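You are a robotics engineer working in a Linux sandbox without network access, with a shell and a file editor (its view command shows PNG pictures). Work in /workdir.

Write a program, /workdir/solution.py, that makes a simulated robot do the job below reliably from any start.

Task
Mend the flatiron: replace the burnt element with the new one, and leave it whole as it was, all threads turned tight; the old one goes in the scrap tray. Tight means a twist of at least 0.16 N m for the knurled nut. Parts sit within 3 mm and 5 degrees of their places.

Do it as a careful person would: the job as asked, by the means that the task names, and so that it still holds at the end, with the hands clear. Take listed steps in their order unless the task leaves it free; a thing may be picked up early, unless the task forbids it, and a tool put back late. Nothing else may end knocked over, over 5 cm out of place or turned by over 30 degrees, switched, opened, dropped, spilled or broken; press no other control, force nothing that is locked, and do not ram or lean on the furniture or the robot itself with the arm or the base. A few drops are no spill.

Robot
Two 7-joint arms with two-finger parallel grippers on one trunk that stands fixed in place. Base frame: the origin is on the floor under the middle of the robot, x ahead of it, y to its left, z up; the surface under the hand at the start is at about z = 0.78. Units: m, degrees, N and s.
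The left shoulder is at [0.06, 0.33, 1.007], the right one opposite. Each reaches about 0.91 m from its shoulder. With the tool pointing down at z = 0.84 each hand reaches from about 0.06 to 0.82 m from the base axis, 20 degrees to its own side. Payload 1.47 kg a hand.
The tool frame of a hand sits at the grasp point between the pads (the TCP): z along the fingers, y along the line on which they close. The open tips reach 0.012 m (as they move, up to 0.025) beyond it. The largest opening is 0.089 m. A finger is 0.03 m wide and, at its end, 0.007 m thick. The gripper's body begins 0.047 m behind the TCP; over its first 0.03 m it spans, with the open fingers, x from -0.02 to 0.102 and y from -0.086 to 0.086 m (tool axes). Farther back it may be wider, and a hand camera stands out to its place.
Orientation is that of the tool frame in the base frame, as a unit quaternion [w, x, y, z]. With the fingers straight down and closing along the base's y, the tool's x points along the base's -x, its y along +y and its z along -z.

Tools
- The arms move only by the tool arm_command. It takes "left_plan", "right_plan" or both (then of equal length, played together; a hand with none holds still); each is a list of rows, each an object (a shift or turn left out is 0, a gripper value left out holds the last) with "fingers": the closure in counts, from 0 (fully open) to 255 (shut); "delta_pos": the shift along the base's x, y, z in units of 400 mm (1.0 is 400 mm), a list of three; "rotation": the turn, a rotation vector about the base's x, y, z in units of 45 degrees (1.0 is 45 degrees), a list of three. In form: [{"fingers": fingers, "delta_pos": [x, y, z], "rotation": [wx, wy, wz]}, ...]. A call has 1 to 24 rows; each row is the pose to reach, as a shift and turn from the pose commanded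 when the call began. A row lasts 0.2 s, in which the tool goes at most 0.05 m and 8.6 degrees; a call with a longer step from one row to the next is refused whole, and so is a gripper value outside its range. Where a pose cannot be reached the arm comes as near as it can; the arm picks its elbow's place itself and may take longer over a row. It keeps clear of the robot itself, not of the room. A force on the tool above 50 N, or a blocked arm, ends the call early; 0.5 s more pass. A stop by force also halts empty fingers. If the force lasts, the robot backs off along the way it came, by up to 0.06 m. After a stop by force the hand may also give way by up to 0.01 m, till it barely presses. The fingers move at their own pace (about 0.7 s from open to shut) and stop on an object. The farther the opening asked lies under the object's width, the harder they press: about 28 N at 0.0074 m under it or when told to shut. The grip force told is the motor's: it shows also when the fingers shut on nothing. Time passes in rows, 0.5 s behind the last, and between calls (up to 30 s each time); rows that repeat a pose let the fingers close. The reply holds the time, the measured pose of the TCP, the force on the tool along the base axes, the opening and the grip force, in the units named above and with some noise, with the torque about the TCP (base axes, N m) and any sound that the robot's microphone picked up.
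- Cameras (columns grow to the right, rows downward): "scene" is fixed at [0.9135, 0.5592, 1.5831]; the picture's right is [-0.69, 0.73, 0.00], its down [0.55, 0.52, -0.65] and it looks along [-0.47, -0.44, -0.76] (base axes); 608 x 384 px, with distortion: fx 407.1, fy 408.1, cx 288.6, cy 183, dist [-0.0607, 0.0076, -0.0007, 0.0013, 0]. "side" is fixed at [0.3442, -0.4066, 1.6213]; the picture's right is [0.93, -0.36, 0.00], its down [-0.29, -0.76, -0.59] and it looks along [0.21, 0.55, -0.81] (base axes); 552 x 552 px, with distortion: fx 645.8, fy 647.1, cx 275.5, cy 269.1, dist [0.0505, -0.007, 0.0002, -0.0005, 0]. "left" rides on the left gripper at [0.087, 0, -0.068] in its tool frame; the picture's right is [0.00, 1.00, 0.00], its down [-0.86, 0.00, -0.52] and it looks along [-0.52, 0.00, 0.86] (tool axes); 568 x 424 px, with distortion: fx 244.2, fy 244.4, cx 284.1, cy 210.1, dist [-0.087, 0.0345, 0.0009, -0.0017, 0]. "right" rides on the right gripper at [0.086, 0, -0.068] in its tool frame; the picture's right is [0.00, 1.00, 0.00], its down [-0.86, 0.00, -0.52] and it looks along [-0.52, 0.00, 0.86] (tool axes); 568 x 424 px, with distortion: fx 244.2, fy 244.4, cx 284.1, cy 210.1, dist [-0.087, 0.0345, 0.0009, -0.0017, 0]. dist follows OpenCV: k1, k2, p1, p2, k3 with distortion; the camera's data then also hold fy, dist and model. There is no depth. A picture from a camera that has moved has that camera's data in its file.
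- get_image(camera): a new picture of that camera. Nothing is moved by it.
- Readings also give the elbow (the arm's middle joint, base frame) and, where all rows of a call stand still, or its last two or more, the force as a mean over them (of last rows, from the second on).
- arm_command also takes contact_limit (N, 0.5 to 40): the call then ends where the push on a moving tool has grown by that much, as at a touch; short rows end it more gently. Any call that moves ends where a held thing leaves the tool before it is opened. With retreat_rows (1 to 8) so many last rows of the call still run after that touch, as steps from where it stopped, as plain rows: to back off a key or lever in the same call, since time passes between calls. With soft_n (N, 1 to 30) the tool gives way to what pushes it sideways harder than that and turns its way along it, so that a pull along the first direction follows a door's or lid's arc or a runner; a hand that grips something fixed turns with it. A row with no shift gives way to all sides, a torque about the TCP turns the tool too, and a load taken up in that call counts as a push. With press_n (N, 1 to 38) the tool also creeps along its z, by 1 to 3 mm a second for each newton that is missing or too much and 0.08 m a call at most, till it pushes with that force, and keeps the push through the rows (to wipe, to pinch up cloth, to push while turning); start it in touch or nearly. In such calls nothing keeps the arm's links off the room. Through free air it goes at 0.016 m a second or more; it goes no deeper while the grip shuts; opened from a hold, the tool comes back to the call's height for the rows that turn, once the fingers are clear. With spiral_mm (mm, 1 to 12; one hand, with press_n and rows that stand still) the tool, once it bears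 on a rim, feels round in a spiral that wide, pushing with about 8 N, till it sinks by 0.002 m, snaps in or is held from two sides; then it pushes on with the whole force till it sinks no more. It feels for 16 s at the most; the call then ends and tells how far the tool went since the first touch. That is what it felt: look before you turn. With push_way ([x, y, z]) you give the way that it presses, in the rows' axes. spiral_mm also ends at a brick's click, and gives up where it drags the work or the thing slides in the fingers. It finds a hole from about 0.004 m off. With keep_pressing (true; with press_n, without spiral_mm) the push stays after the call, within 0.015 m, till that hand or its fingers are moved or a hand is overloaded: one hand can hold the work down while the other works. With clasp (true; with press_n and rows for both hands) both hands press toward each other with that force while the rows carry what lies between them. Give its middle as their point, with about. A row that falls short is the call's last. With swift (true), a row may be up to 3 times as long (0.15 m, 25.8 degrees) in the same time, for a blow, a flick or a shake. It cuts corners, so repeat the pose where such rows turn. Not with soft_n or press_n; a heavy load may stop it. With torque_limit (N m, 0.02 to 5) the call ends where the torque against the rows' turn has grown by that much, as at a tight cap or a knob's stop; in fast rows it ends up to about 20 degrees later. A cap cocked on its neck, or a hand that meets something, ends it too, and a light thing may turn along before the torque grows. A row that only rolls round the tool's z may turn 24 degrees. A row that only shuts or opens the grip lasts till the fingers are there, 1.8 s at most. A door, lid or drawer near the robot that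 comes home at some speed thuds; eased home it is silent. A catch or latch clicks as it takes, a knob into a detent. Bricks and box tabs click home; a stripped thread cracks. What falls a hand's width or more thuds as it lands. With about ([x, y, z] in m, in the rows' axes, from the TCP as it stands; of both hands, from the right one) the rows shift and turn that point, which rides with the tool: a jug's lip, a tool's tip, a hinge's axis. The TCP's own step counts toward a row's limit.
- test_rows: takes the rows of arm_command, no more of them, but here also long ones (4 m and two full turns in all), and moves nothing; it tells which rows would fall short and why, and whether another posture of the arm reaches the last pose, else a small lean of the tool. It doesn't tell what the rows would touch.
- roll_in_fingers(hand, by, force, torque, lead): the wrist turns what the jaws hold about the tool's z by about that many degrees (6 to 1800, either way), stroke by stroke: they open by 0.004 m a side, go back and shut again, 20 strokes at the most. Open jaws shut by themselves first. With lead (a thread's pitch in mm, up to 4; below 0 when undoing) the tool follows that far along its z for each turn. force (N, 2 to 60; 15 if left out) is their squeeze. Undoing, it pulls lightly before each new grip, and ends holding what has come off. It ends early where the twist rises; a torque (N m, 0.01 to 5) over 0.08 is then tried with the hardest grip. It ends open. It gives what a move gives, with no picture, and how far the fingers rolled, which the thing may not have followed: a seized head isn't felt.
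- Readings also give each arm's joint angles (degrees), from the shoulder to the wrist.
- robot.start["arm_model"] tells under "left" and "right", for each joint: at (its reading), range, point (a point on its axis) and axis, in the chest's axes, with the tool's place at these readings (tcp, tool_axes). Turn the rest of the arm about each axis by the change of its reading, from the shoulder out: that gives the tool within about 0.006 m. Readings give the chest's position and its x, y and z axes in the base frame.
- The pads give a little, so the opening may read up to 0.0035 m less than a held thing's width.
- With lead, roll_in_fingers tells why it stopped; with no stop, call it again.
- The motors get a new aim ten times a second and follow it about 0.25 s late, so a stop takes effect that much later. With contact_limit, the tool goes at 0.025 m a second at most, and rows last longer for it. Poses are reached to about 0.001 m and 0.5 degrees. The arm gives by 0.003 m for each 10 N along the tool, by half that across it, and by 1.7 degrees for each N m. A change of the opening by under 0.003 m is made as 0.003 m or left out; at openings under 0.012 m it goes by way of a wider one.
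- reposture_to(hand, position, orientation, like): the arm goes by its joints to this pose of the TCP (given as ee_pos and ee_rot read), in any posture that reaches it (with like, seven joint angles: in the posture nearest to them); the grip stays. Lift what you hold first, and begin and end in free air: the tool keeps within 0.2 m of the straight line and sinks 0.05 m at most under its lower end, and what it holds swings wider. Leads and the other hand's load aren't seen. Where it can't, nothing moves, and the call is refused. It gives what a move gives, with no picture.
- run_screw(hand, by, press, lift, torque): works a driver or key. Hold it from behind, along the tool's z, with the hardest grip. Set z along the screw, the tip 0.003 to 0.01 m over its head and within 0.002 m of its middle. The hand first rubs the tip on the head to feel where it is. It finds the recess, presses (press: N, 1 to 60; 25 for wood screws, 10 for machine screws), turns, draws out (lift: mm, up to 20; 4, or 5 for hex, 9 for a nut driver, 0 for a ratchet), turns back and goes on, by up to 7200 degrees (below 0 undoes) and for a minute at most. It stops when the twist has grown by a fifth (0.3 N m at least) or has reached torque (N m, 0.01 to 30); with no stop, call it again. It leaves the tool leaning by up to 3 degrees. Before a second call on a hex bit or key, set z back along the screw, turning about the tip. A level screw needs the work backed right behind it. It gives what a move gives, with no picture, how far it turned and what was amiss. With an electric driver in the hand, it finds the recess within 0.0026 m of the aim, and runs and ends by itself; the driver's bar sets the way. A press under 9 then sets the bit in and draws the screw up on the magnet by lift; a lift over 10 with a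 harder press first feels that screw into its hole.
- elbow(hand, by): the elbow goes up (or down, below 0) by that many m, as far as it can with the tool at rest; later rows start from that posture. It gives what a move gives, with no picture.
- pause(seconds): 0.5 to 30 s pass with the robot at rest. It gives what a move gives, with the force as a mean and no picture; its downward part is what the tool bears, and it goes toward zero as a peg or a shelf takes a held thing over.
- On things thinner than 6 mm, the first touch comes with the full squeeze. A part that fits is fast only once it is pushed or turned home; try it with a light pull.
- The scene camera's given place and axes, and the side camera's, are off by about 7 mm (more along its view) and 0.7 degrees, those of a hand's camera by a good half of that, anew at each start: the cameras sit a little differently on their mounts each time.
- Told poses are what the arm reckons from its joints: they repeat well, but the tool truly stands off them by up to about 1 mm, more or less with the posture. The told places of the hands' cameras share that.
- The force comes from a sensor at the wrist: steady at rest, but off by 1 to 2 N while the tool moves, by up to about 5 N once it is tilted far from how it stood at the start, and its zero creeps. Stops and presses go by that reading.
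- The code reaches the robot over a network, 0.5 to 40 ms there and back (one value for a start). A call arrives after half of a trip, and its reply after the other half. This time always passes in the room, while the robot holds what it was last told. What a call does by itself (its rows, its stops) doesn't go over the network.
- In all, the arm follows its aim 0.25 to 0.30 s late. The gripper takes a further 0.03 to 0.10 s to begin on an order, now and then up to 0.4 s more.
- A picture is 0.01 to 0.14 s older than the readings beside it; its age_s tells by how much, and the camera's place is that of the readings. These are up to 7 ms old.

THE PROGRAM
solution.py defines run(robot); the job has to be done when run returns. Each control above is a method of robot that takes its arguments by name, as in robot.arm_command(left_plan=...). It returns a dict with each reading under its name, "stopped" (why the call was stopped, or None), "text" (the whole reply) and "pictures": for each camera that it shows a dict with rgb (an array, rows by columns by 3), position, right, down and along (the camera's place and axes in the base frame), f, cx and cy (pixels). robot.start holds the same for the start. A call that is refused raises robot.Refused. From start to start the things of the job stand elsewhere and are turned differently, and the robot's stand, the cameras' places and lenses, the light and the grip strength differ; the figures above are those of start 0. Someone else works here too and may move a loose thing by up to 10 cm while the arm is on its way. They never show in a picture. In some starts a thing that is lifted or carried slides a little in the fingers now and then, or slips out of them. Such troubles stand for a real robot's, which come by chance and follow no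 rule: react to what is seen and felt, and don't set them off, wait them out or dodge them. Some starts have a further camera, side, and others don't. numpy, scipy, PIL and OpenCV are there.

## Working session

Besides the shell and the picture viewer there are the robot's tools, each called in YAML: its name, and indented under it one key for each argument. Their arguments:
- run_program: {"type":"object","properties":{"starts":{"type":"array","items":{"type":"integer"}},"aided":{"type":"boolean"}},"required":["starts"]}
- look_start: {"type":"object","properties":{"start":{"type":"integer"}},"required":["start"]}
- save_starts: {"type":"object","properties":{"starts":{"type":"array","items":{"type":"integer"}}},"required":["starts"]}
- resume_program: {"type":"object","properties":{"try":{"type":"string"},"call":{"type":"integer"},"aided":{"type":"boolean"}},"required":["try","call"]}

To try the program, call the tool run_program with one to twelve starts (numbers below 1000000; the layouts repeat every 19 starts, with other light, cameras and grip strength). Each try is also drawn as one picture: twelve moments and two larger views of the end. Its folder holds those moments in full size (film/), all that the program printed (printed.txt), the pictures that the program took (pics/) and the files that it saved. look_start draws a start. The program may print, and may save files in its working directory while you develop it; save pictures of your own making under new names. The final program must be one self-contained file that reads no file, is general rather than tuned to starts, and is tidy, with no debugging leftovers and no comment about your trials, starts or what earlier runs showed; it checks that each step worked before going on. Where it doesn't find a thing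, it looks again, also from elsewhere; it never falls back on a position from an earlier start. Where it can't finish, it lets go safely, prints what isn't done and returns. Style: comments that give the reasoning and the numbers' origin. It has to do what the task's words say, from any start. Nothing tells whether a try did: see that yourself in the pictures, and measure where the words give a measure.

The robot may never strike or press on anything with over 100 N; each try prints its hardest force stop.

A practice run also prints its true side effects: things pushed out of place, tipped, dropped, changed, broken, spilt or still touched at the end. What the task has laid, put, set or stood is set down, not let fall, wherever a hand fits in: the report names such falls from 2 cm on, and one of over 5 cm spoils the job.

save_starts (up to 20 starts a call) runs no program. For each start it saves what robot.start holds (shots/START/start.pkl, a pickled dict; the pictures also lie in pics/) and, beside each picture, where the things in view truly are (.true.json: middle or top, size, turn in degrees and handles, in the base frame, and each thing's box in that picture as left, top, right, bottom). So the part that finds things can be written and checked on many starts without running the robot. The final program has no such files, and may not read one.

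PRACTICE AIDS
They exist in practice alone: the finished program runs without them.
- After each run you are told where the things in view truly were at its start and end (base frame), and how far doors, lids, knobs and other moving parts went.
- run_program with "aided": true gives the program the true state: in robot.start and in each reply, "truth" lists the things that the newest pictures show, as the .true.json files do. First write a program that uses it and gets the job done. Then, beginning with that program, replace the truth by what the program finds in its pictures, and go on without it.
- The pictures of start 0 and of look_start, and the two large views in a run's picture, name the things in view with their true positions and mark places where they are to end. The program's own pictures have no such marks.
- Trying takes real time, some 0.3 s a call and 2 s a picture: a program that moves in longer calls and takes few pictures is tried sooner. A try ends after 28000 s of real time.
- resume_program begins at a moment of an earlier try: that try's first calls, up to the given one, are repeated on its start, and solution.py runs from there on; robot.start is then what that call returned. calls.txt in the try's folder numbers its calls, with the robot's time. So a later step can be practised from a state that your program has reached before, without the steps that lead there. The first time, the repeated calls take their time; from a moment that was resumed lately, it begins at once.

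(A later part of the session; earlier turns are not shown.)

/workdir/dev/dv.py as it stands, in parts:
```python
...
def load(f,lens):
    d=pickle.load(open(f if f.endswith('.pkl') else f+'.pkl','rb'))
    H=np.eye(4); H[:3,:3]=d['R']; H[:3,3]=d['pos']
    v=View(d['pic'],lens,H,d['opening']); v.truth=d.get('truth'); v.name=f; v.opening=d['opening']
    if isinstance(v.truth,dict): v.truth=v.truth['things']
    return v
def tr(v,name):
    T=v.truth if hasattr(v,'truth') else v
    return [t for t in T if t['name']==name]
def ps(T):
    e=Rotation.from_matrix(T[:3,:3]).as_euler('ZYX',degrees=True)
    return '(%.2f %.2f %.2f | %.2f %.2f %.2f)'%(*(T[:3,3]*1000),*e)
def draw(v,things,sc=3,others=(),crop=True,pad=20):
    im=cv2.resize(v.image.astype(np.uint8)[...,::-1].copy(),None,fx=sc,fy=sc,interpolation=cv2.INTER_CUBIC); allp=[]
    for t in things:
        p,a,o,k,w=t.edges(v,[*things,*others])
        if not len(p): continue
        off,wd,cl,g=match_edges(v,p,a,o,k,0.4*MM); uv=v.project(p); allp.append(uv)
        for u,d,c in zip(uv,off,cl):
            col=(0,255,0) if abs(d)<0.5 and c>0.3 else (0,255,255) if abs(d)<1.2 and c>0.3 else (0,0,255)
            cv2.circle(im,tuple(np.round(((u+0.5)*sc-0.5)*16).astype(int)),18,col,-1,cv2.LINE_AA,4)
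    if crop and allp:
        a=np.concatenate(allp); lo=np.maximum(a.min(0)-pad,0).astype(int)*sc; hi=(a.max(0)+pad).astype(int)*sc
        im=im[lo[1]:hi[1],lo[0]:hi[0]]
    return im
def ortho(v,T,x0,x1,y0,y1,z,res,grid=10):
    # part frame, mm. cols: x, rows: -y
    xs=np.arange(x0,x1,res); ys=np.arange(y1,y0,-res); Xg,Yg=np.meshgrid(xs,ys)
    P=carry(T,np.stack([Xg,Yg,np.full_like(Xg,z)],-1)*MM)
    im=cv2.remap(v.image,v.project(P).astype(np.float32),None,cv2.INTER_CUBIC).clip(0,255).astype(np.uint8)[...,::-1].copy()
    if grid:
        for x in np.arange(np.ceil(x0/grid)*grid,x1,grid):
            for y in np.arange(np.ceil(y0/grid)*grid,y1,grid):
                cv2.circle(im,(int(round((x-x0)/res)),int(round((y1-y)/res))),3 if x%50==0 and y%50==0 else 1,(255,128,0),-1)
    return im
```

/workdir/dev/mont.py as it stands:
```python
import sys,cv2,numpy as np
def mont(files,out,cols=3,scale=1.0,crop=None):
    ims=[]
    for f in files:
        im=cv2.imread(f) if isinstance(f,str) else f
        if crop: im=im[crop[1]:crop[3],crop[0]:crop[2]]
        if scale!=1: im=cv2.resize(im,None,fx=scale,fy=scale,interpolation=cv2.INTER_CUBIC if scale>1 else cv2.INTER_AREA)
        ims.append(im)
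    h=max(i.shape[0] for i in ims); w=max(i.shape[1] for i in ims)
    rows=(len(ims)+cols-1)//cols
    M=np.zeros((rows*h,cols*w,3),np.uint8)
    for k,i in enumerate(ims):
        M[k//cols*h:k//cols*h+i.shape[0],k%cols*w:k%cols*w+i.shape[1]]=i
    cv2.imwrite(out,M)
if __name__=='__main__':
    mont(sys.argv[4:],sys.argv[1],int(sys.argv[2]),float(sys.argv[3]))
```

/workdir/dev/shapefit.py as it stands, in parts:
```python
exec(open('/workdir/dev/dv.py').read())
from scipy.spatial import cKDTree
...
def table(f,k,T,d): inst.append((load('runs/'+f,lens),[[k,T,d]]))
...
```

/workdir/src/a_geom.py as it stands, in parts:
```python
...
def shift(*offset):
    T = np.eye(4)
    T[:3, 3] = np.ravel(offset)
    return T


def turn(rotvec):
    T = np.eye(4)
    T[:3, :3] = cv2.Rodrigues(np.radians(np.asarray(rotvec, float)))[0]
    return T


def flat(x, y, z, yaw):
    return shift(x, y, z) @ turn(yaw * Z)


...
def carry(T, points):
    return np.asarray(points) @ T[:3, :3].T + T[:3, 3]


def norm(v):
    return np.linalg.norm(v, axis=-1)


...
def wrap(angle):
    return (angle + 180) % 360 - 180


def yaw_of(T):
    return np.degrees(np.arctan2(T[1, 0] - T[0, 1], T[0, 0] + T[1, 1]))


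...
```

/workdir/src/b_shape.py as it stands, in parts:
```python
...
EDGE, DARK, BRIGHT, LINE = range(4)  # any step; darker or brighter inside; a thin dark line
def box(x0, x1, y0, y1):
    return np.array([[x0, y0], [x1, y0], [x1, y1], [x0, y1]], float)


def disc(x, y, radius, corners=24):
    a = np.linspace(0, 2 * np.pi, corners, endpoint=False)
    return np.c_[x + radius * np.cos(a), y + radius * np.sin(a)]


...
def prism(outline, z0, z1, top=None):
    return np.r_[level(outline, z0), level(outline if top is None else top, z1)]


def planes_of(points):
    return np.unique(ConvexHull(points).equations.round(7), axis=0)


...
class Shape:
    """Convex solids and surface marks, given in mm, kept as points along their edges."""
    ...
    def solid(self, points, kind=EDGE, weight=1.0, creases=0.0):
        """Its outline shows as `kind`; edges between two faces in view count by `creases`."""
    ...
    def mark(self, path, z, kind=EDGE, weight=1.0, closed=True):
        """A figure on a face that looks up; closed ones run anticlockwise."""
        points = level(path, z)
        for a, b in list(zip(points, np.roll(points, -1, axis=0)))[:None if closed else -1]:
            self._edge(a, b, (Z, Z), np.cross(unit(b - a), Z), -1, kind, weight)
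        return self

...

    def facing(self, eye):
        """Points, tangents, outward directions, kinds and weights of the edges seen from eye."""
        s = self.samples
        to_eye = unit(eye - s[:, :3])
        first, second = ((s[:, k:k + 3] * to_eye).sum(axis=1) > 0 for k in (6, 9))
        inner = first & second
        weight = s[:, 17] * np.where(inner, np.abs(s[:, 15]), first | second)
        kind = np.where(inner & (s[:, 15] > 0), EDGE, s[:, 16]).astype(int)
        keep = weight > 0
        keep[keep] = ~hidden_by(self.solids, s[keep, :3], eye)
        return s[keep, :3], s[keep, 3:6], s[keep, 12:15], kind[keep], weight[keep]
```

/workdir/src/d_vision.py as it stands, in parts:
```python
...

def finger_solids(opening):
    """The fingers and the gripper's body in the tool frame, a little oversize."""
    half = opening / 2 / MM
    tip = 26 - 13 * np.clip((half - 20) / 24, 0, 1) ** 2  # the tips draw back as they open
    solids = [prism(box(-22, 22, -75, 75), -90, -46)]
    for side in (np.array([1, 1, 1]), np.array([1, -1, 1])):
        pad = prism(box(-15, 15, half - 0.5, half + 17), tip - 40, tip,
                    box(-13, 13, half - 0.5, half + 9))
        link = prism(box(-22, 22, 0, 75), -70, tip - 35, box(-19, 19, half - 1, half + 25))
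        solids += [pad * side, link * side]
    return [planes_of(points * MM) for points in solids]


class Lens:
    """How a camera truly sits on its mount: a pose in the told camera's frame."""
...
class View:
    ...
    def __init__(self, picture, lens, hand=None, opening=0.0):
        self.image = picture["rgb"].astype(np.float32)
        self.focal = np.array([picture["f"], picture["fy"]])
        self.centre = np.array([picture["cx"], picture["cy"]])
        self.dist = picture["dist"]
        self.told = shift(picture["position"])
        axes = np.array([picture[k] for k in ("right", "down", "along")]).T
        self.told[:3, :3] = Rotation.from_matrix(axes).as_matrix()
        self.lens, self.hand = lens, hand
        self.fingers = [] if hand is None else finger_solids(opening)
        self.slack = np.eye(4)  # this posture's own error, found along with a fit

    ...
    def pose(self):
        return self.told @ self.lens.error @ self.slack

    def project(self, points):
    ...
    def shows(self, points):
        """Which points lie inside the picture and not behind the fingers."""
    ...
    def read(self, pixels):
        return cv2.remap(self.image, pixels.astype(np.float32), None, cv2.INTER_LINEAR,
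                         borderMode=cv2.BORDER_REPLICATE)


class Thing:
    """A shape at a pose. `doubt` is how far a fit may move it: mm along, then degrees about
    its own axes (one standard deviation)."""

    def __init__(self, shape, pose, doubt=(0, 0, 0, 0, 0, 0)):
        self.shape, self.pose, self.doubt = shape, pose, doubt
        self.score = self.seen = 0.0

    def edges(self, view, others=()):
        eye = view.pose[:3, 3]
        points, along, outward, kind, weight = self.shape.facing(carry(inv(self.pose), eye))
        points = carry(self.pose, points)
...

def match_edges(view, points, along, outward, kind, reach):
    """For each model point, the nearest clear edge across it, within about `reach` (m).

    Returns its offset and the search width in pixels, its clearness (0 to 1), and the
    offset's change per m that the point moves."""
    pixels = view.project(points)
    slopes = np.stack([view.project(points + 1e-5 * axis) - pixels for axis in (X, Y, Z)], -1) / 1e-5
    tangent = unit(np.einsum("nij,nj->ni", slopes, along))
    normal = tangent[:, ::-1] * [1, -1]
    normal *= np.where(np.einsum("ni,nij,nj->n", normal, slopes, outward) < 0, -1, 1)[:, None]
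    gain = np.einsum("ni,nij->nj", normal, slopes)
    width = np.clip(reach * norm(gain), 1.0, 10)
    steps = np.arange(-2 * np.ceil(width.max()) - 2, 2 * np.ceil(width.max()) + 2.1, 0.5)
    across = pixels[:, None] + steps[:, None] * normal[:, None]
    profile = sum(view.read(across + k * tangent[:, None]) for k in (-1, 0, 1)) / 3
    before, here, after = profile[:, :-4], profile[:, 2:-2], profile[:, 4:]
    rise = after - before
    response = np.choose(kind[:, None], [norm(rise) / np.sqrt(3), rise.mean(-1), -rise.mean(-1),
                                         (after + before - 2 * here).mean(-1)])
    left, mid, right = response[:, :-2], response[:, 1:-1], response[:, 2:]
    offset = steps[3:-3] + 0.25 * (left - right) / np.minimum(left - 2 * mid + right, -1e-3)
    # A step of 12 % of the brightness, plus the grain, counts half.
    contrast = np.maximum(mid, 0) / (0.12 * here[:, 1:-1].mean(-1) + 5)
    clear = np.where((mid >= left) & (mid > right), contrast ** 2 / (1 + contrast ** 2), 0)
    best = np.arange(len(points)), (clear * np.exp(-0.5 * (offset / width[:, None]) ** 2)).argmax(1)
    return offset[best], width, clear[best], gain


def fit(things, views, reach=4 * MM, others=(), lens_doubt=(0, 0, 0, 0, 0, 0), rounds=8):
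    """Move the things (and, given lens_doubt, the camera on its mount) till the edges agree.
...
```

View /workdir/v/m1.png

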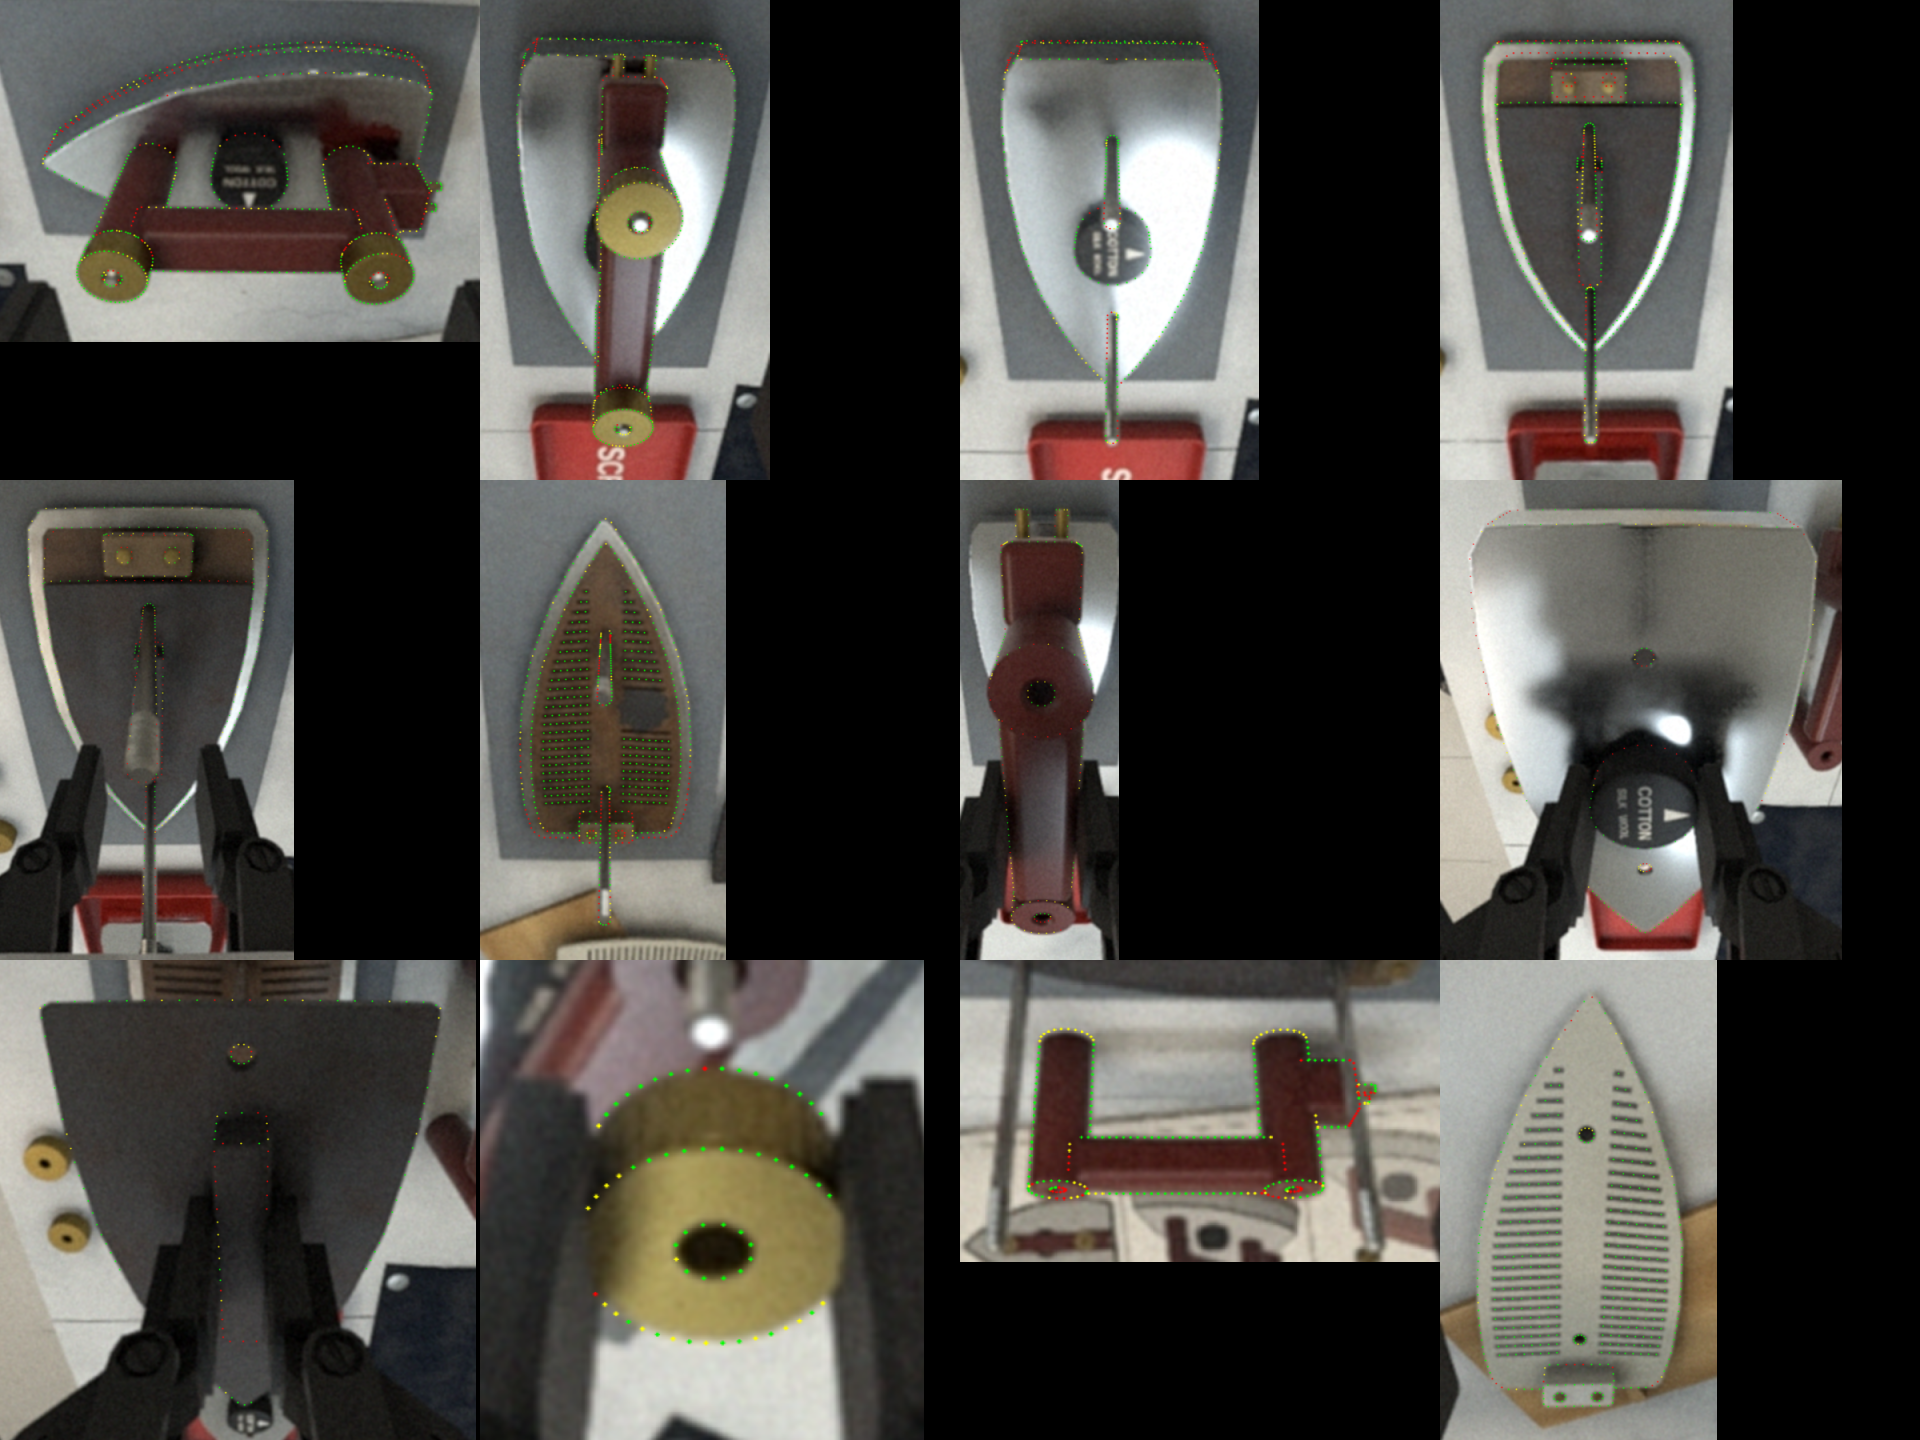

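```bash
cd /workdir; for s in 1 3 5 6 9 13; do echo == $s; grep -E "^(S1|S2|repost|roll|right)" runs/010_start$s/printed.txt | sed -E 's/F \[.*q \[/q [/; s/stop *$//' ; done; python3 - <<'E'
import pickle
st=pickle.load(open('shots/0/start.pkl','rb'))
print(st['arm_model']['left']); print(st['text'][:1500])
E
grep -h repost runs/00[5-9]_start0/printed.txt | head -3; cat runs/007_start0/calls.txt | tail -130 | grep -n -B1 -A1 reposture | head -20
```

```text
== 1
right t 3.0 pos [ 0.3006 -0.4195  1.1198] ypr [0. 0. 0.] q [  44.7  -56.7  -31.6  124.3  -27.1  106.2 -162.1] 
S1 t 4.7 pos [0.4703 0.4201 1.1002] ypr [-0.3  0.3 -0.1] q [  81.5  -44.9  -61.5  103.5  -38.8   99.5 -158.7] 
S2 t 6.9 pos [0.47   0.081  1.0998] ypr [0.  0.2 0.2] q [ 130.4  -12.1  -90.5   93.7  -12.1   86.6 -139.3] 
repost t 16.1 pos [0.6655 0.1891 0.99  ] ypr [-45.   -0.1   0. ] q [ 14.1  30.5  -1.5  71.6   0.8  77.8 147.5] 
roll t 17.7 pos [0.6654 0.189  0.9899] ypr [-160.2    0.1   -0.1] q [ 3.  31.3 15.  71.5 -8.  78.2 37.2] 
roll t 19.4 pos [0.6653 0.1892 0.9902] ypr [84.9  0.   0. ] q [ -9.9  34.6  35.   70.9 -19.4  80.1 -71.7] 
roll t 24.8 pos [0.6088 0.426  0.9895] ypr [-124.9   -0.2    0.2] q [-21.9  16.6  13.9  92.7  -3.9  71.2  47.8] 
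== 3
right t 3.1 pos [ 0.3    -0.4187  1.1209] ypr [ 0.1  0.1 -0.1] q [  42.9  -55.8  -31.   124.3  -26.2  105.6 -163.3] 
S1 t 4.4 pos [0.4697 0.4204 1.1009] ypr [-0.2 -0.  -0.2] q [  72.9  -35.9  -61.3  104.9  -30.8   93.6 -165.4] 
S2 t 6.6 pos [0.4703 0.0797 1.0997] ypr [-0.1  0.   0.1] q [  90.8    1.6  -60.3   94.2    1.3   85.1 -149.6] 
repost t 18.7 pos [0.6089 0.1616 0.9895] ypr [-44.9  -0.   -0.1] q [ 15.4  19.8   2.   87.7  -0.6  72.6 152.6] 
roll t 20.5 pos [0.6099 0.1619 0.9902] ypr [-160.1    0.2    0. ] q [ 4.7 20.3 15.1 87.6 -5.6 72.7 40.5] 
roll t 22.1 pos [0.6091 0.162  0.9896] ypr [84.7 -0.1 -0.2] q [ -6.8  21.8  29.5  87.8 -11.1  73.1 -71.2] 
roll t 25.9 pos [0.5545 0.4092 0.9904] ypr [-124.9    0.1    0.1] q [-19.8   5.1  11.1 107.1  -1.1  67.8  46.8] 
== 5
right t 3.0 pos [ 0.3002 -0.4193  1.1208] ypr [0. 0. 0.] q [  45.5  -57.1  -31.7  124.2  -27.5  106.6 -161.4] 
S1 t 4.8 pos [0.4701 0.4204 1.1001] ypr [ 0.1  0.2 -0.2] q [  72.   -34.4  -61.5  104.8  -29.6   93.  -166.2] 
S2 t 7.0 pos [0.4705 0.0803 1.1003] ypr [ 0.3 -0.   0.1] q [  88.4    1.5  -58.    94.     1.3   85.2 -149.4] 
repost t 16.7 pos [0.636  0.154  0.9902] ypr [-45.2   0.2  -0.2] q [ 16.   26.2   1.3  78.1  -0.5  76.  152.1] 
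roll t 18.3 pos [0.6361 0.1542 0.9889] ypr [-160.4   -0.2   -0. ] q [ 4.5 26.9 16.8 78.4 -7.6 75.9 41. ] 
roll t 19.9 pos [0.636  0.1541 0.9897] ypr [84.8 -0.1  0.1] q [ -6.9  29.5  33.1  78.  -16.1  77.3 -68.8] 
roll t 23.8 pos [0.6415 0.3888 0.9907] ypr [-125.    -0.     0.3] q [-12.5  21.9   8.4  84.7  -3.1  73.4  51.2] 
== 6
right t 3.0 pos [ 0.3002 -0.4191  1.1205] ypr [0. 0. 0.] q [  46.4  -57.5  -31.9  124.1  -27.8  106.9 -160.9] 
S1 t 4.6 pos [0.4698 0.4204 1.1001] ypr [-0.2 -0.  -0.2] q [  75.7  -38.9  -61.5  104.6  -33.5   95.3 -163.1] 
S2 t 6.9 pos [0.4696 0.0786 1.1003] ypr [-0.2  0.   0.1] q [ 100.1    2.4  -70.2   94.1    2.2   85.1 -150.4] 
repost t 16.4 pos [0.6629 0.1485 0.9899] ypr [-45.    0.1   0.1] q [ 16.9  32.8  -0.1  67.9  -0.1  79.3 151.8] 
roll t 18.2 pos [0.6631 0.1484 0.9899] ypr [-160.    -0.1   -0. ] q [ 5.9 33.8 16.7 67.7 -9.3 79.8 41.6] 
roll t 19.8 pos [0.6634 0.1483 0.9894] ypr [84.7  0.1 -0.2] q [ -4.6  36.5  33.8  67.8 -19.6  80.9 -68.4] 
roll t 23.5 pos [0.6889 0.3729 0.9909] ypr [-124.7   -0.1    0.1] q [-9.3 33.1  8.2 67.7 -4.4 79.4 53.7] 
== 9
right t 2.6 pos [ 0.2993 -0.4202  1.1195] ypr [0.  0.  0.1] q [  44.6  -57.   -31.6  124.4  -27.2  106.2 -162.1] 
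S1 t 4.0 pos [0.4704 0.4206 1.0999] ypr [-0.   0.2 -0.1] q [-73.4 -18.8  50.6 106.1  14.5  86.4 154.7] 
S2 t 6.2 pos [0.47   0.0796 1.0997] ypr [0.1 0.2 0.1] q [-81.4 -51.5  69.4  89.9  49.6 106.3 175.5] 
repost t 11.3 pos [0.5826 0.2004 0.9899] ypr [-45.2  -0.   -0.1] q [ 13.4  12.4   0.5  97.7   0.   69.9 148.7] 
roll t 12.9 pos [0.5827 0.2012 0.9898] ypr [-160.3    0.    -0.2] q [ 5.1 12.7  9.8 97.6 -2.4 70.  35.2] 
roll t 14.6 pos [0.5824 0.2007 0.9899] ypr [84.7 -0.  -0.2] q [ -3.6  12.8  19.6  98.1  -4.6  69.6 -78.2] 
roll t 18.8 pos [0.5918 0.4854 0.9899] ypr [-125.    -0.     0.3] q [-8.7 15.6 -8.9 93.6  2.7 70.9 36.9] 
== 13
right t 2.3 pos [ 0.2992 -0.4199  1.1192] ypr [0.  0.  0.1] q [  43.6  -56.6  -31.4  124.6  -26.7  105.8 -162.8] 
S1 t 4.0 pos [0.4705 0.4201 1.0999] ypr [-0.   0.1 -0.2] q [  71.1  -33.8  -61.3  105.1  -29.    92.4 -166.8] 
S2 t 6.2 pos [0.4704 0.0796 1.1004] ypr [ 0.2 -0.2 -0. ] q [  86.1    1.2  -55.3   94.3    0.9   84.9 -149.1] 
repost t 16.6 pos [0.5912 0.0969 0.9899] ypr [-45.   -0.   -0.1] q [ 23.5  21.    0.2  85.8   0.1  73.3 158.6] 
roll t 18.3 pos [0.5914 0.097  0.9901] ypr [-160.    -0.2   -0.2] q [12.2 21.7 14.2 85.4 -5.4 73.7 47. ] 
roll t 19.9 pos [0.5908 0.0961 0.9897] ypr [84.7 -0.1 -0.2] q [  0.6  23.2  29.3  86.  -11.7  73.8 -64.2] 
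roll t 24.7 pos [0.5662 0.3591 0.9904] ypr [-124.6   -0.1    0.1] q [-13.1   6.3  10.2 105.6  -1.1  68.1  52.9] 
{'at': [-52.09, -29.39, 35.13, 118.41, 16.47, 86.64, 158.3], 'range': [[-175.0, 175.0], [-116.0, 118.0], [-175.0, 175.0], [-3.0, 181.0], [-175.0, 175.0], [-95.0, 178.0], [-175.0, 175.0]], 'point': [[0.06, 0.33, 0.0], [0.06, 0.33, 0.0], [-0.0284, 0.2166, 0.2553], [0.0185, 0.2275, 0.2764], [0.3486, 0.3348, 0.3295], [0.3486, 0.3348, 0.3295], [0.419, 0.3626, 0.2323]], 'axis': [[0.0, 0.0, -1.0], [-0.7889, 0.6145, 0.0], [0.3016, 0.3872, -0.8713], [-0.3372, 0.8981, 0.2824], [-0.9279, -0.3677, 0.0615], [-0.3684, 0.9297, -0.0005], [0.0024, 0.0015, 1.0]], 'slides': [False, False, False, False, False, False, False], 'tcp': [0.4187, 0.3624, 0.0825], 'tool_axes': [[-1.0, 0.0015, 0.0024], [0.0015, 1.0, -0.0015], [-0.0024, -0.0015, -1.0]]}
time_s: 0.0
left_ee_pos: [0.4187, 0.3622, 1.0895]
left_ee_rot: [-0.001, 0.001, 1.0, -0.001]
left_force: [0.0, 0.0, 0.0]
left_ft_torque: [0.0, 0.0, 0.0]
left_opening: 0.0887
left_grasp_force: 0.1
left_joint angles: [-52.1, -29.4, 35.1, 118.4, 16.5, 86.6, 158.3]
left_elbow: [0.0188, 0.2278, 1.283]
right_ee_pos: [0.388, -0.0562, 1.1217]
right_ee_rot: [0.0, 0.002, 1.0, 0.001]
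right_force: [0.0, 0.0, 0.0]
right_ft_torque: [0.0, 0.0, 0.0]
right_opening: 0.0887
right_grasp_force: 0.1
right_joint angles: [34.6, -9.1, 4.7, 101.4, 0.8, 87.6, -140.7]
right_elbow: [0.062, -0.3231, 1.3048]
chest position: [0.0, 0.0001, 1.0069]
chest axes: [[1.0, -0.0002, 0.0], [0.0002, 1.0, 0.0], [0.0, 0.0, 1.0]]
repost t 470.4 pos [0.5394 0.1799 0.9804] ypr [-91.1   0.1   0.2] F [-0.3 -0.6  0. ] T [ 0.07 -0.04  0.  ] open 0.0601 0.0 q [ 20.2   5.6  -2.9 108.1   0.1  66.2 106.2] stop 
repost t 518.8 pos [0.5388 0.1794 0.98  ] ypr [-91.    0.    0.2] F [-0.7 -0.7  0.1] T [ 0.09 -0.09 -0.01] open 0.0887 0.1 q [ 20.4   5.6  -3.  108.2   0.3  66.1 106.2] stop 
repost t 595.9 pos [0.5393 0.1791 0.9794] ypr [-91.   -0.   -0.2] F [-0.6 -0.5  0.1] T [ 0.06 -0.08 -0.02] open 0.0357 0.0 q [ 17.    5.8   0.5 107.9   0.   66.3 106.5] stop 
41-241 594.5 s get_image
42:242 595.9 s reposture_to
43-243 597.2 s arm_command
--
53-253 610.6 s arm_command
54:254 612.2 s reposture_to
55-255 613.6 s arm_command
```

```bash
cd /workdir; python3 - <<'E'
import re
s=open('src/d_vision.py').read()
s=s.replace('''self.image = picture["rgb"].astype(np.float32)''','''self.image = (picture["rgb"].astype(np.float32) / 255) ** GAMMA''')
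s=s.replace('''    # A step of 12 % of the brightness, plus the grain, counts half.
    contrast = np.maximum(mid, 0) / (0.12 * here[:, 1:-1].mean(-1) + 5)
''','''    # A step of a quarter of the light, plus the grain, counts half.
    light = (before + after)[:, 1:-1].mean(-1) / 2
    contrast = np.maximum(mid, 0) / (GAMMA * (0.12 * light + 0.02 * light ** (1 - 1 / GAMMA)) + 1e-4)
''').replace("np.minimum(left - 2 * mid + right, -1e-3)","np.minimum(left - 2 * mid + right, -1e-7)")
s=s.replace('def finger_solids','GAMMA = float(os.environ.get("G", 2.2))\n\n\ndef finger_solids')
open('src/d_vision.py','w').write(s)
s=open('dev/dv.py').read()
s=s.replace('v.image.astype(np.uint8)','(v.image**(1/GAMMA)*255).astype(np.uint8)').replace('cv2.remap(v.image,','cv2.remap(v.image**(1/GAMMA)*255,')
open('dev/dv.py','w').write(s)
E
cat > dev/t3.py <<'E'
exec(open('/workdir/dev/dv.py').read())
MAT=Shape('mat',8).solid(prism(box(-125,125,-75,75),0,4),DARK)
NUT=Shape('nut',2).solid(prism(disc(0,0,13),0,12),creases=1)
for s in (1,3,5,6,9,13,14):
    lens=Lens()
    V=[load('runs/010_start%d/%s'%(s,n),lens) for n in ('s0','s1','c0','c1','c2')]
    T=sum([v.truth for v in V],[]); b=tr(T,'flatiron base')[0]; M=flat(*b['centre'][:2],.78,b['yaw'])
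    mat=Thing(MAT,M,(5,5,2,0,0,2))
    nuts=[Thing(NUT,M@shift(x,0,.108),(2,2,2,0,0,0)) for x in (-.06,.04)]
    for r in (8,3): fit([mat]+nuts,V,r*MM,lens_doubt=(4,4,4,.5,.5,.5))
    print(s,ps(lens.error),ps(inv(M)@mat.pose),'%.2f'%mat.score,*[(carry(inv(mat.pose),n.pose[:3,3])*1000).round(1) for n in nuts],'%.2f'%nuts[0].score)
E
for g in 1 1.5 2.2; do G=$g python3 dev/t3.py; done
```

```text
1 (-1.04 -2.66 6.37 | -0.42 0.07 -0.26) (1.09 0.21 -0.35 | 0.42 0.00 0.00) 0.76 [-59.4  -0.6 109. ] [ 40.2  -0.6 109.6] 0.63
3 (-0.43 2.09 1.13 | -0.08 0.18 -0.48) (0.25 -0.63 -0.46 | 0.39 0.00 0.00) 0.82 [-59.7  -0.4 108.5] [ 40.5  -0.2 108.9] 0.66
5 (2.23 -3.73 -7.75 | 0.08 -0.01 -0.16) (0.55 0.50 -1.13 | -0.27 0.00 0.00) 0.83 [-59.7  -0.1 108.9] [ 40.   -0.2 109.4] 0.67
6 (2.23 0.69 -4.06 | -0.16 0.19 0.05) (0.29 0.24 -0.99 | -0.11 0.00 0.00) 0.78 [-59.5   0.2 108.7] [ 40.5   0.  109.3] 0.68
9 (1.23 0.53 -1.51 | -0.47 -0.09 0.04) (-1.64 1.07 -0.66 | -0.17 0.00 0.00) 0.84 [-59.2  -0.4 108.6] [ 40.9  -0.4 108.8] 0.62
13 (0.44 -0.47 -1.14 | -0.84 0.27 -0.45) (-1.56 1.30 -0.03 | 0.35 0.00 0.00) 0.81 [-59.3  -0.8 108. ] [ 41.2  -0.7 107.9] 0.65
14 (0.22 0.02 -6.97 | 0.36 -0.40 0.02) (0.79 0.80 -1.39 | -0.81 0.00 0.00) 0.83 [-59.1  -0.5 109.2] [ 40.7  -0.6 109.4] 0.63
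1 (-0.96 -2.78 6.46 | -0.41 0.05 -0.27) (1.08 0.24 -0.26 | 0.41 0.00 0.00) 0.77 [-59.4  -0.7 108.9] [ 40.2  -0.6 109.4] 0.62
3 (-0.40 2.07 1.22 | -0.07 0.18 -0.48) (0.25 -0.64 -0.46 | 0.38 0.00 0.00) 0.82 [-59.7  -0.3 108.5] [ 40.6  -0.2 108.9] 0.65
5 (2.18 -3.90 -7.67 | 0.08 -0.01 -0.19) (0.52 0.52 -1.00 | -0.27 0.00 0.00) 0.83 [-59.7  -0.1 108.8] [ 40.1  -0.2 109.1] 0.66
6 (2.35 0.51 -3.98 | -0.14 0.17 0.02) (0.31 0.18 -0.87 | -0.13 0.00 0.00) 0.78 [-59.5   0.2 108.6] [ 40.7   0.  109. ] 0.66
9 (1.22 0.43 -1.34 | -0.47 -0.09 0.04) (-1.65 1.04 -0.62 | -0.16 0.00 0.00) 0.83 [-59.2  -0.4 108.6] [ 40.9  -0.4 108.8] 0.62
13 (0.50 -0.50 -1.06 | -0.84 0.26 -0.45) (-1.56 1.29 -0.02 | 0.35 0.00 0.00) 0.81 [-59.3  -0.8 108. ] [ 41.2  -0.8 107.9] 0.64
14 (0.33 -0.06 -6.84 | 0.36 -0.41 0.01) (0.79 0.80 -1.38 | -0.81 0.00 0.00) 0.82 [-59.1  -0.4 109.2] [ 40.7  -0.5 109.4] 0.62
1 (-0.90 -2.85 6.64 | -0.41 0.03 -0.27) (1.06 0.23 -0.18 | 0.39 0.00 0.00) 0.76 [-59.4  -0.7 108.8] [ 40.2  -0.6 109.3] 0.60
3 (-0.39 2.04 1.33 | -0.07 0.17 -0.48) (0.24 -0.65 -0.45 | 0.38 0.00 0.00) 0.81 [-59.7  -0.3 108.5] [ 40.6  -0.2 108.9] 0.64
5 (2.17 -4.09 -7.57 | 0.09 -0.01 -0.21) (0.49 0.51 -0.85 | -0.28 0.00 0.00) 0.83 [-59.6  -0.1 108.6] [ 40.1  -0.2 108.9] 0.64
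6 (2.46 0.29 -3.87 | -0.13 0.15 -0.01) (0.32 0.10 -0.70 | -0.16 0.00 0.00) 0.77 [-59.5   0.2 108.5] [ 40.8   0.1 108.6] 0.65
9 (1.23 0.38 -1.06 | -0.48 -0.09 0.04) (-1.67 1.00 -0.60 | -0.15 0.00 0.00) 0.82 [-59.2  -0.4 108.6] [ 41.   -0.4 108.8] 0.61
13 (0.58 -0.54 -0.94 | -0.85 0.25 -0.45) (-1.56 1.27 0.00 | 0.35 0.00 0.00) 0.80 [-59.4  -0.8 108. ] [ 41.3  -0.8 107.8] 0.63
14 (0.49 -0.10 -6.66 | 0.35 -0.44 0.02) (0.79 0.78 -1.37 | -0.82 0.00 0.00) 0.81 [-59.1  -0.3 109.2] [ 40.8  -0.5 109.5] 0.60
```

```bash
cd /workdir; python3 - <<'E'
s=open('src/d_vision.py').read()
s=s.replace('''self.image = (picture["rgb"].astype(np.float32) / 255) ** GAMMA''','''self.image = picture["rgb"].astype(np.float32)''')
s=s.replace('''    # A step of a quarter of the light, plus the grain, counts half.
    light = (before + after)[:, 1:-1].mean(-1) / 2
    contrast = np.maximum(mid, 0) / (GAMMA * (0.12 * light + 0.02 * light ** (1 - 1 / GAMMA)) + 1e-4)
''','''    contrast = np.maximum(mid, 0) / half_clear(here[:, 1:-1].mean(-1))
''').replace("np.minimum(left - 2 * mid + right, -1e-7)","np.minimum(left - 2 * mid + right, -1e-3)")
s=s.replace('GAMMA = float(os.environ.get("G", 2.2))\n\n\n','')
s=s.replace('def match_edges(','''def half_clear(brightness):
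    """The step in grey levels that counts as half an edge: 12 % of the light, plus the grain."""
    return 0.12 * brightness + 5


def match_edges(''')
s=s.replace('''        self.fingers = [] if hand is None else finger_solids(opening)
''','''        self.corners = [] if hand is None else finger_solids(opening)
        self.fingers = [planes_of(points) for points in self.corners]
''').replace("    return [planes_of(points * MM) for points in solids]","    return [points * MM for points in solids]")
s=s.replace('''                         borderMode=cv2.BORDER_REPLICATE)
''','''                         borderMode=cv2.BORDER_REPLICATE)

    def from_above(self, xs, ys, z):
        """The picture redrawn on the level z (rows along x), and a weight that says how well
        each cell is seen: 0 behind the fingers, else the pixels that fall on it."""
        coarse = np.meshgrid(*[v.reshape(-1, 2).mean(1) for v in (xs, ys)], [z], indexing="ij")
        cells = np.stack(coarse, -1)[:, :, 0]
        rays = cells - self.pose[:3, 3]
        seen = self.shows(cells.reshape(-1, 3)).reshape(cells.shape[:2])
        weight = cv2.erode(seen * (-rays[..., 2] / norm(rays) ** 3), np.ones((3, 3)))
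        pixels, weight = (cv2.resize(a.astype(np.float32), None, fx=2, fy=2)
                          for a in (self.project(cells), weight))
        return self.read(pixels), weight
''')
s=s.replace('''        self.corners = [] if hand is None else finger_solids(opening)
        self.fingers = [planes_of(points) for points in self.corners]
''','''        self.fingers = [] if hand is None else [planes_of(p) for p in finger_solids(opening)]
''')
s+='''
def tints(image, weight):
    """Log brightness and two log colour ratios, against the white of the table."""
    pixels = image[weight > 0]
    if len(pixels) < 100:
        return np.zeros_like(image)
    grey = pixels.min(axis=1)
    low, high = np.percentile(grey, [75, 92])
    white = np.median(pixels[(grey >= low) & (grey <= high)], axis=0)
    return tint_of(cv2.blur(image, (3, 3)) / np.maximum(white, 1))


def tint_of(rgb):
    r, g, b = np.moveaxis(np.log(np.asarray(rgb, np.float32) + 0.03), -1, 0)
    return np.stack([(r + g + b) / 3, r - g, g - b], -1)


def likeness(tint, rgb):
    """How like the colour rgb (a share of the table's white) each tint is, from 0 to 1."""
    aim = tint_of(rgb)
    spread = np.r_[0.45, 0.1 + 0.4 * np.abs(aim[1:])].astype(np.float32)
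    return np.exp(-0.5 * (((tint - aim) / spread) ** 2).sum(-1))


def grain_of(image):
    """Edge strength and direction per cell, as a complex number with the angle doubled."""
    scale = half_clear(cv2.blur(image.mean(-1), (3, 3)))[..., None]
    slope = (cv2.Sobel(image, -1, 0, 1) + 1j * cv2.Sobel(image, -1, 1, 0)) / (4 * scale)
    grain = (slope ** 2).mean(-1)
    return grain / (1 + np.abs(grain))


def search(shape, views, area, z, count=3, yaws=range(0, 360, 6)):
    """The likeliest places for a shape that stands at height z with its origin inside
    area (x0, x1, y0, y1): its edges and colours are slid over the views, seen from above."""
    cell = 3 * MM
    rim = int(norm(shape.corners[:, :2]).max() / cell) + 2
    size = [int((area[k + 1] - area[k]) / cell) + 1 for k in (0, 2)]
    xs, ys = (area[2 * k] + cell * (np.arange(2 * (size[k] + 2 * rim)) / 2 - rim - 0.25) for k in (0, 1))
    layers = {}

    def layer(height, colour=None):
        key = round(height / (8 * MM))
        if key not in layers:
            layers[key] = [view.from_above(xs, ys, z + height) for view in views]
        if (key, colour) not in layers:
            maps = [(grain_of(im) if colour is None else likeness(tints(im, w), colour)) * w
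                    for im, w in layers[key]]
            mean = sum(maps) / (sum(w for _, w in layers[key]) + 1e-6)
            layers[key, colour] = [cv2.GaussianBlur(np.float32(part), (0, 0), 1.5)[::2, ::2].copy()
                                   for part in (mean.real, mean.imag)]
        return layers[key, colour]

    def under(image, point):
        i, j = np.round(point[:2] / cell).astype(int) + rim
        return image[i:i + size[0], j:j + size[1]]

    points, along, _, _, weight = shape.facing(100 * Z)
    chosen = np.searchsorted(np.cumsum(weight), (np.arange(70) + 0.5) / 70 * weight.sum())
    scores = []
    for yaw in yaws:
        T = turn(yaw * Z)
        edges, colours = np.zeros((2, *size), np.float32)
        for point, (ax, ay, _) in zip(carry(T, points[chosen]), carry(T, along[chosen])):
            real, imag = layer(point[2])
            edges += under(real, point) * float(ay * ay - ax * ax)
            edges -= under(imag, point) * float(2 * ax * ay)
        for colour, point in shape.patches:
            colours += under(layer(point[2], colour)[0], carry(T, point))
        scores.append(edges / 70 * (0.1 + colours / len(shape.patches)))
    scores, yaws, found = np.array(scores), np.array(yaws), []
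    for _ in range(count):
        k, i, j = np.unravel_index(scores.argmax(), scores.shape)
        found.append(flat(area[0] + i * cell, area[2] + j * cell, z, yaws[k]))
        scores[np.abs(wrap(yaws - yaws[k])) < 15, max(i - 4, 0):i + 5, max(j - 4, 0):j + 5] = -1
    return found

'''
open('src/d_vision.py','w').write(s)
s=open('dev/dv.py').read()
s=s.replace('(v.image**(1/GAMMA)*255).astype(np.uint8)','v.image.astype(np.uint8)').replace('cv2.remap(v.image**(1/GAMMA)*255,','cv2.remap(v.image,')
open('dev/dv.py','w').write(s)
s=open('src/b_shape.py').read()
s=s.replace('''    def facing(self''','''    def add(self, other, T):
        """Take in another shape, at the pose T."""
        s = other.samples.copy()
        s[:, :15] = (s[:, :15].reshape(-1, 3) @ T[:3, :3].T).reshape(-1, 15)
        s[:, :3] += T[:3, 3]
        self.samples = np.r_[self.samples, s]
        self.solids += [planes @ inv(T) for planes in other.solids]
        self.corners = np.r_[self.corners, carry(T, other.corners)]
        self.patches += [(tint, carry(T, p)) for tint, p in other.patches]
        return self

    def facing(self''')
open('src/b_shape.py','w').write(s)
E
cat > src/c_parts.py <<'E'

# ---------------------------------------------------------------- the parts
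# Sizes in mm, as they measure in the hand camera. A part's origin lies midway between its
# two holes, on its underside, with x toward the nose. Colours are shares of the table's white.

STUDS = (-50, 50)


def flank(heel, nose, half_width):
    """One side of the outline that sole, element, plate and hood share, heel to nose."""
    length = np.array([0, 0.03, 0.12, 0.24, 0.36, 0.48, 0.60, 0.72, 0.86, 1])
    width = np.array([0.802, 0.914, 0.983, 1, 0.978, 0.926, 0.818, 0.653, 0.39, 0.034])
    return np.c_[heel + (nose - heel) * length, half_width * width]


def mirrored(side):
    return np.r_[side * [1, -1], side[::-1]]


def make_base():
    shape = Shape("base").solid(prism(mirrored(flank(-89.5, 110, 54)), 0, 8), creases=1)
    for x in STUDS:
        shape.solid(prism(disc(x, 0, 2.5, 12), 8, 118.5), weight=0.4)
    return shape.colour((0.8, 0.8, 0.8), [(-85, 25), (-85, -25), (-40, 50), (-40, -50), (103, 0)], 8)


def make_element(name, colour, burnt):
    side = flank(-83, 98.5, 47)
    shape = Shape(name).solid(prism(mirrored(side), 0, 2.5))
    shape.solid(prism(box(-80.7, -66.2, -17, 17), 2.5, 16), creases=1)
    for x in STUDS:
        shape.mark(disc(x, 0, 3, 12), 2.5, DARK, 3)
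    for y in (-1, 1):
        shape.mark(disc(-73.8, 9 * y, 3, 8), 16.5, weight=1.5)
        for x in -59.1 + 5.53 * np.arange(25):  # the turns of the wire, a little aslant
            end = np.interp(x, *side.T) - 5.5
            slant = 0.03 * (end - 9)
            if not (burnt and y < 0 and -12 < x < 22):  # where the scorch covers them
                shape.mark([[x + slant, 9 * y], [x - slant, end * y]], 2.5, LINE, 0.25, closed=False)
    return shape.colour(colour, [(-72, 30), (-72, -30), (-25, 0), (0, 0), (25, 0), (80, 0)], 2.5)


def make_plate():
    side = np.r_[[[-61.2, 44.8]], flank(-82.7, 97, 45.6)[3:]]
    shape = Shape("pressure plate").solid(prism(mirrored(side), 0, 5.7), DARK)
    shape.solid(prism(box(-35, 35, -6, 6), 5.7, 20), weight=0.3, creases=1)
    spots = [(x, y) for x in (-50, -15, 20) for y in (-30, 30)] + [(70, 0)]
    return shape.colour((0.35, 0.34, 0.34), spots, 5.7)


def make_hood():
    foot, top = mirrored(flank(-89.5, 109.5, 53)), mirrored(flank(-86, 107, 50.5))
    shape = Shape("hood").solid(prism(foot, 0, 26, top), weight=0.5, creases=2)
    shape.solid(prism(disc(0.4, 0, 18.9), 26, 40), DARK)
    for x in STUDS:
        shape.mark(disc(x, 0, 3.1, 12), 26, weight=2)
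    return shape.colour((0.25, 0.25, 0.25), disc(0, 0, 14, 6), 40)


def make_handle():
    shape = Shape("handle", 3)
    for x in STUDS:
        shape.solid(prism(disc(x, 0, 12.7), 0, 70), creases=0.5).mark(disc(x, 0, 3.5, 12), 70, DARK, 2)
    shape.solid(np.r_[prism(box(-45, 45, -11.3, 11.3), 52.5, 66.3), prism(box(-45, 45, -8.6, 8.6), 50, 69)])
    shape.solid(prism(box(-80.3, -55, -11.6, 11.6), 15, 37.6))
    for y in (-6, 6):
        shape.solid(prism(disc(y, 26.4, 2, 8), -89.7, -78)[:, [2, 0, 1]])
    red = (0.52, 0.24, 0.24)
    return shape.colour(red, [(-25, 0), (0, 0), (25, 0)], 69).colour(red, [(-73, 0)], 37.6)


def make_nut():
    shape = Shape("nut", 2).solid(prism(disc(0, 0, 13.1), 0, 12), creases=1)
    shape.mark(disc(0, 0, 3.8, 12), 12, weight=1.5)
    return shape.colour((0.78, 0.66, 0.33), disc(0, 0, 8.5, 6), 12)


def make_tray():
    shape = Shape("scrap tray", 8).solid(prism(box(-117.5, 117.5, -67.5, 67.5), 0, 22))
    spots = [(x, y) for x in (-95, -50, 0, 50, 95) for y in (-45, 45)]
    return shape.colour((0.85, 0.27, 0.26), spots, 4)


def make_mat():
    shape = Shape("mat", 8).solid(prism(box(-125, 125, -75, 75), 0, 4), DARK)
    spots = [(x, y) for x in (-115, -40, 40, 115) for y in (-66, 66)]
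    return shape.colour((0.5, 0.52, 0.55), spots, 4)


BASE, PLATE, HOOD, HANDLE, NUT = make_base(), make_plate(), make_hood(), make_handle(), make_nut()
NEW = make_element("new element", (0.85, 0.84, 0.75), burnt=False)
BURNT = make_element("burnt element", (0.52, 0.39, 0.29), burnt=True)
TRAY, MAT = make_tray(), make_mat()

E
cat > dev/t4.py <<'E'
exec(open('/workdir/dev/dv.py').read())
IRON=Shape('iron').add(BASE,np.eye(4)).add(HOOD,shift(0,0,.008)).add(HANDLE,shift(0,0,.034)).add(NUT,shift(.05,0,.104)).add(NUT,shift(-.05,0,.104))
for s in (1,2,3,5,6,9,10,11,13,14,16,17):
    lens=Lens()
    V=[load('runs/010_start%d/%s'%(s,n),lens) for n in ('s0','s1','c0','c1','c2','e0','e1','e2')]
    T=sum([v.truth for v in V],[]); out=[]
    for sh,n,z,dx in ((IRON,'flatiron base',.784,-.01),(MAT,'grey silicone mat',.78,0),(TRAY,'scrap tray',.78,0),(NEW,'new element',.795,-.009)):
        t0=time.time(); F=search(sh,V[:2],(.35,.9,-.4,.7),z); t1=time.time()-t0
        b=(tr(T,n) or tr(T,'flatiron base'))[0]; M=flat(*b['centre'][:2],z,b['yaw'])@shift(dx,0,0)
        out.append('%s %.1fs '%(sh.name[:5],t1)+' '.join('(%d,%d)'%(norm(f[:2,3]-M[:2,3])*1000,wrap(yaw_of(f)-yaw_of(M))) for f in F))
    print(s,' | '.join(out),flush=True)
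E
python3 dev/t4.py
```

```text
1 iron 4.9s (15,-3) (8,-165) (11,9) | mat 0.9s (4,-3) (116,171) (4,177) | scrap 1.1s (3,-178) (3,2) (12,-178) | new e 1.4s (2,-1) (20,-1) (29,179)
2 iron 4.1s (12,-3) (387,8) (474,-177) | mat 0.9s (6,-177) (3,-3) (129,-177) | scrap 1.2s (3,-2) (3,178) (16,178) | new e 1.4s (9,-2) (12,-2) (896,118)
3 iron 4.0s (4,1) (4,-178) (11,14) | mat 0.9s (8,-178) (8,1) (107,-166) | scrap 1.2s (8,-178) (8,2) (15,2) | new e 1.5s (6,0) (21,5) (40,179)
5 iron 4.3s (9,1) (8,-179) (11,1) | mat 0.9s (3,1) (3,-179) (18,1) | scrap 1.2s (6,178) (6,-2) (20,-176) | new e 1.6s (6,1) (11,1) (26,1)
6 iron 4.2s (2,-2) (2,178) (16,-170) | mat 0.9s (2,178) (2,-2) (16,178) | scrap 1.1s (4,-180) (7,0) (19,-180) | new e 1.5s (5,0) (622,41) (8,-156)
9 iron 4.0s (4,-2) (4,-176) (15,-2) | mat 0.9s (3,-2) (3,178) (28,-2) | scrap 1.1s (5,178) (8,-2) (18,178) | new e 1.5s (6,7) (18,2) (31,-4)
10 iron 4.1s (4,0) (11,11) (13,6) | mat 0.9s (6,-180) (6,0) (368,78) | scrap 1.1s (6,0) (6,-179) (21,-179) | new e 1.4s (5,-2) (662,124) (23,-2)
11 iron 4.0s (2,-3) (14,15) (2,-177) | mat 0.9s (7,-3) (7,177) (40,177) | scrap 1.1s (14,-178) (14,2) (27,-178) | new e 1.5s (4,-3) (17,-3) (13,3)
13 iron 3.9s (2,0) (2,-180) (11,18) | mat 0.9s (3,-180) (3,0) (533,96) | scrap 1.1s (6,-2) (6,178) (20,-2) | new e 1.5s (1,-1) (26,-1) (33,173)
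14 iron 4.0s (5,-3) (3,177) (6,15) | mat 0.9s (4,-3) (4,177) (381,93) | scrap 1.1s (11,2) (11,-178) (26,2) | new e 1.4s (5,4) (10,4) (41,172)
16 iron 4.2s (4,1) (4,-179) (19,19) | mat 0.9s (6,1) (6,-179) (32,1) | scrap 1.1s (8,-178) (8,2) (19,-178) | new e 1.5s (7,-3) (19,-3) (43,171)
17 iron 3.9s (1,1) (1,175) (326,-5) | mat 0.9s (4,-179) (4,1) (349,-11) | scrap 1.1s (10,-1) (10,179) (24,179) | new e 1.4s (11,-1) (6,-1) (11,-157)
```

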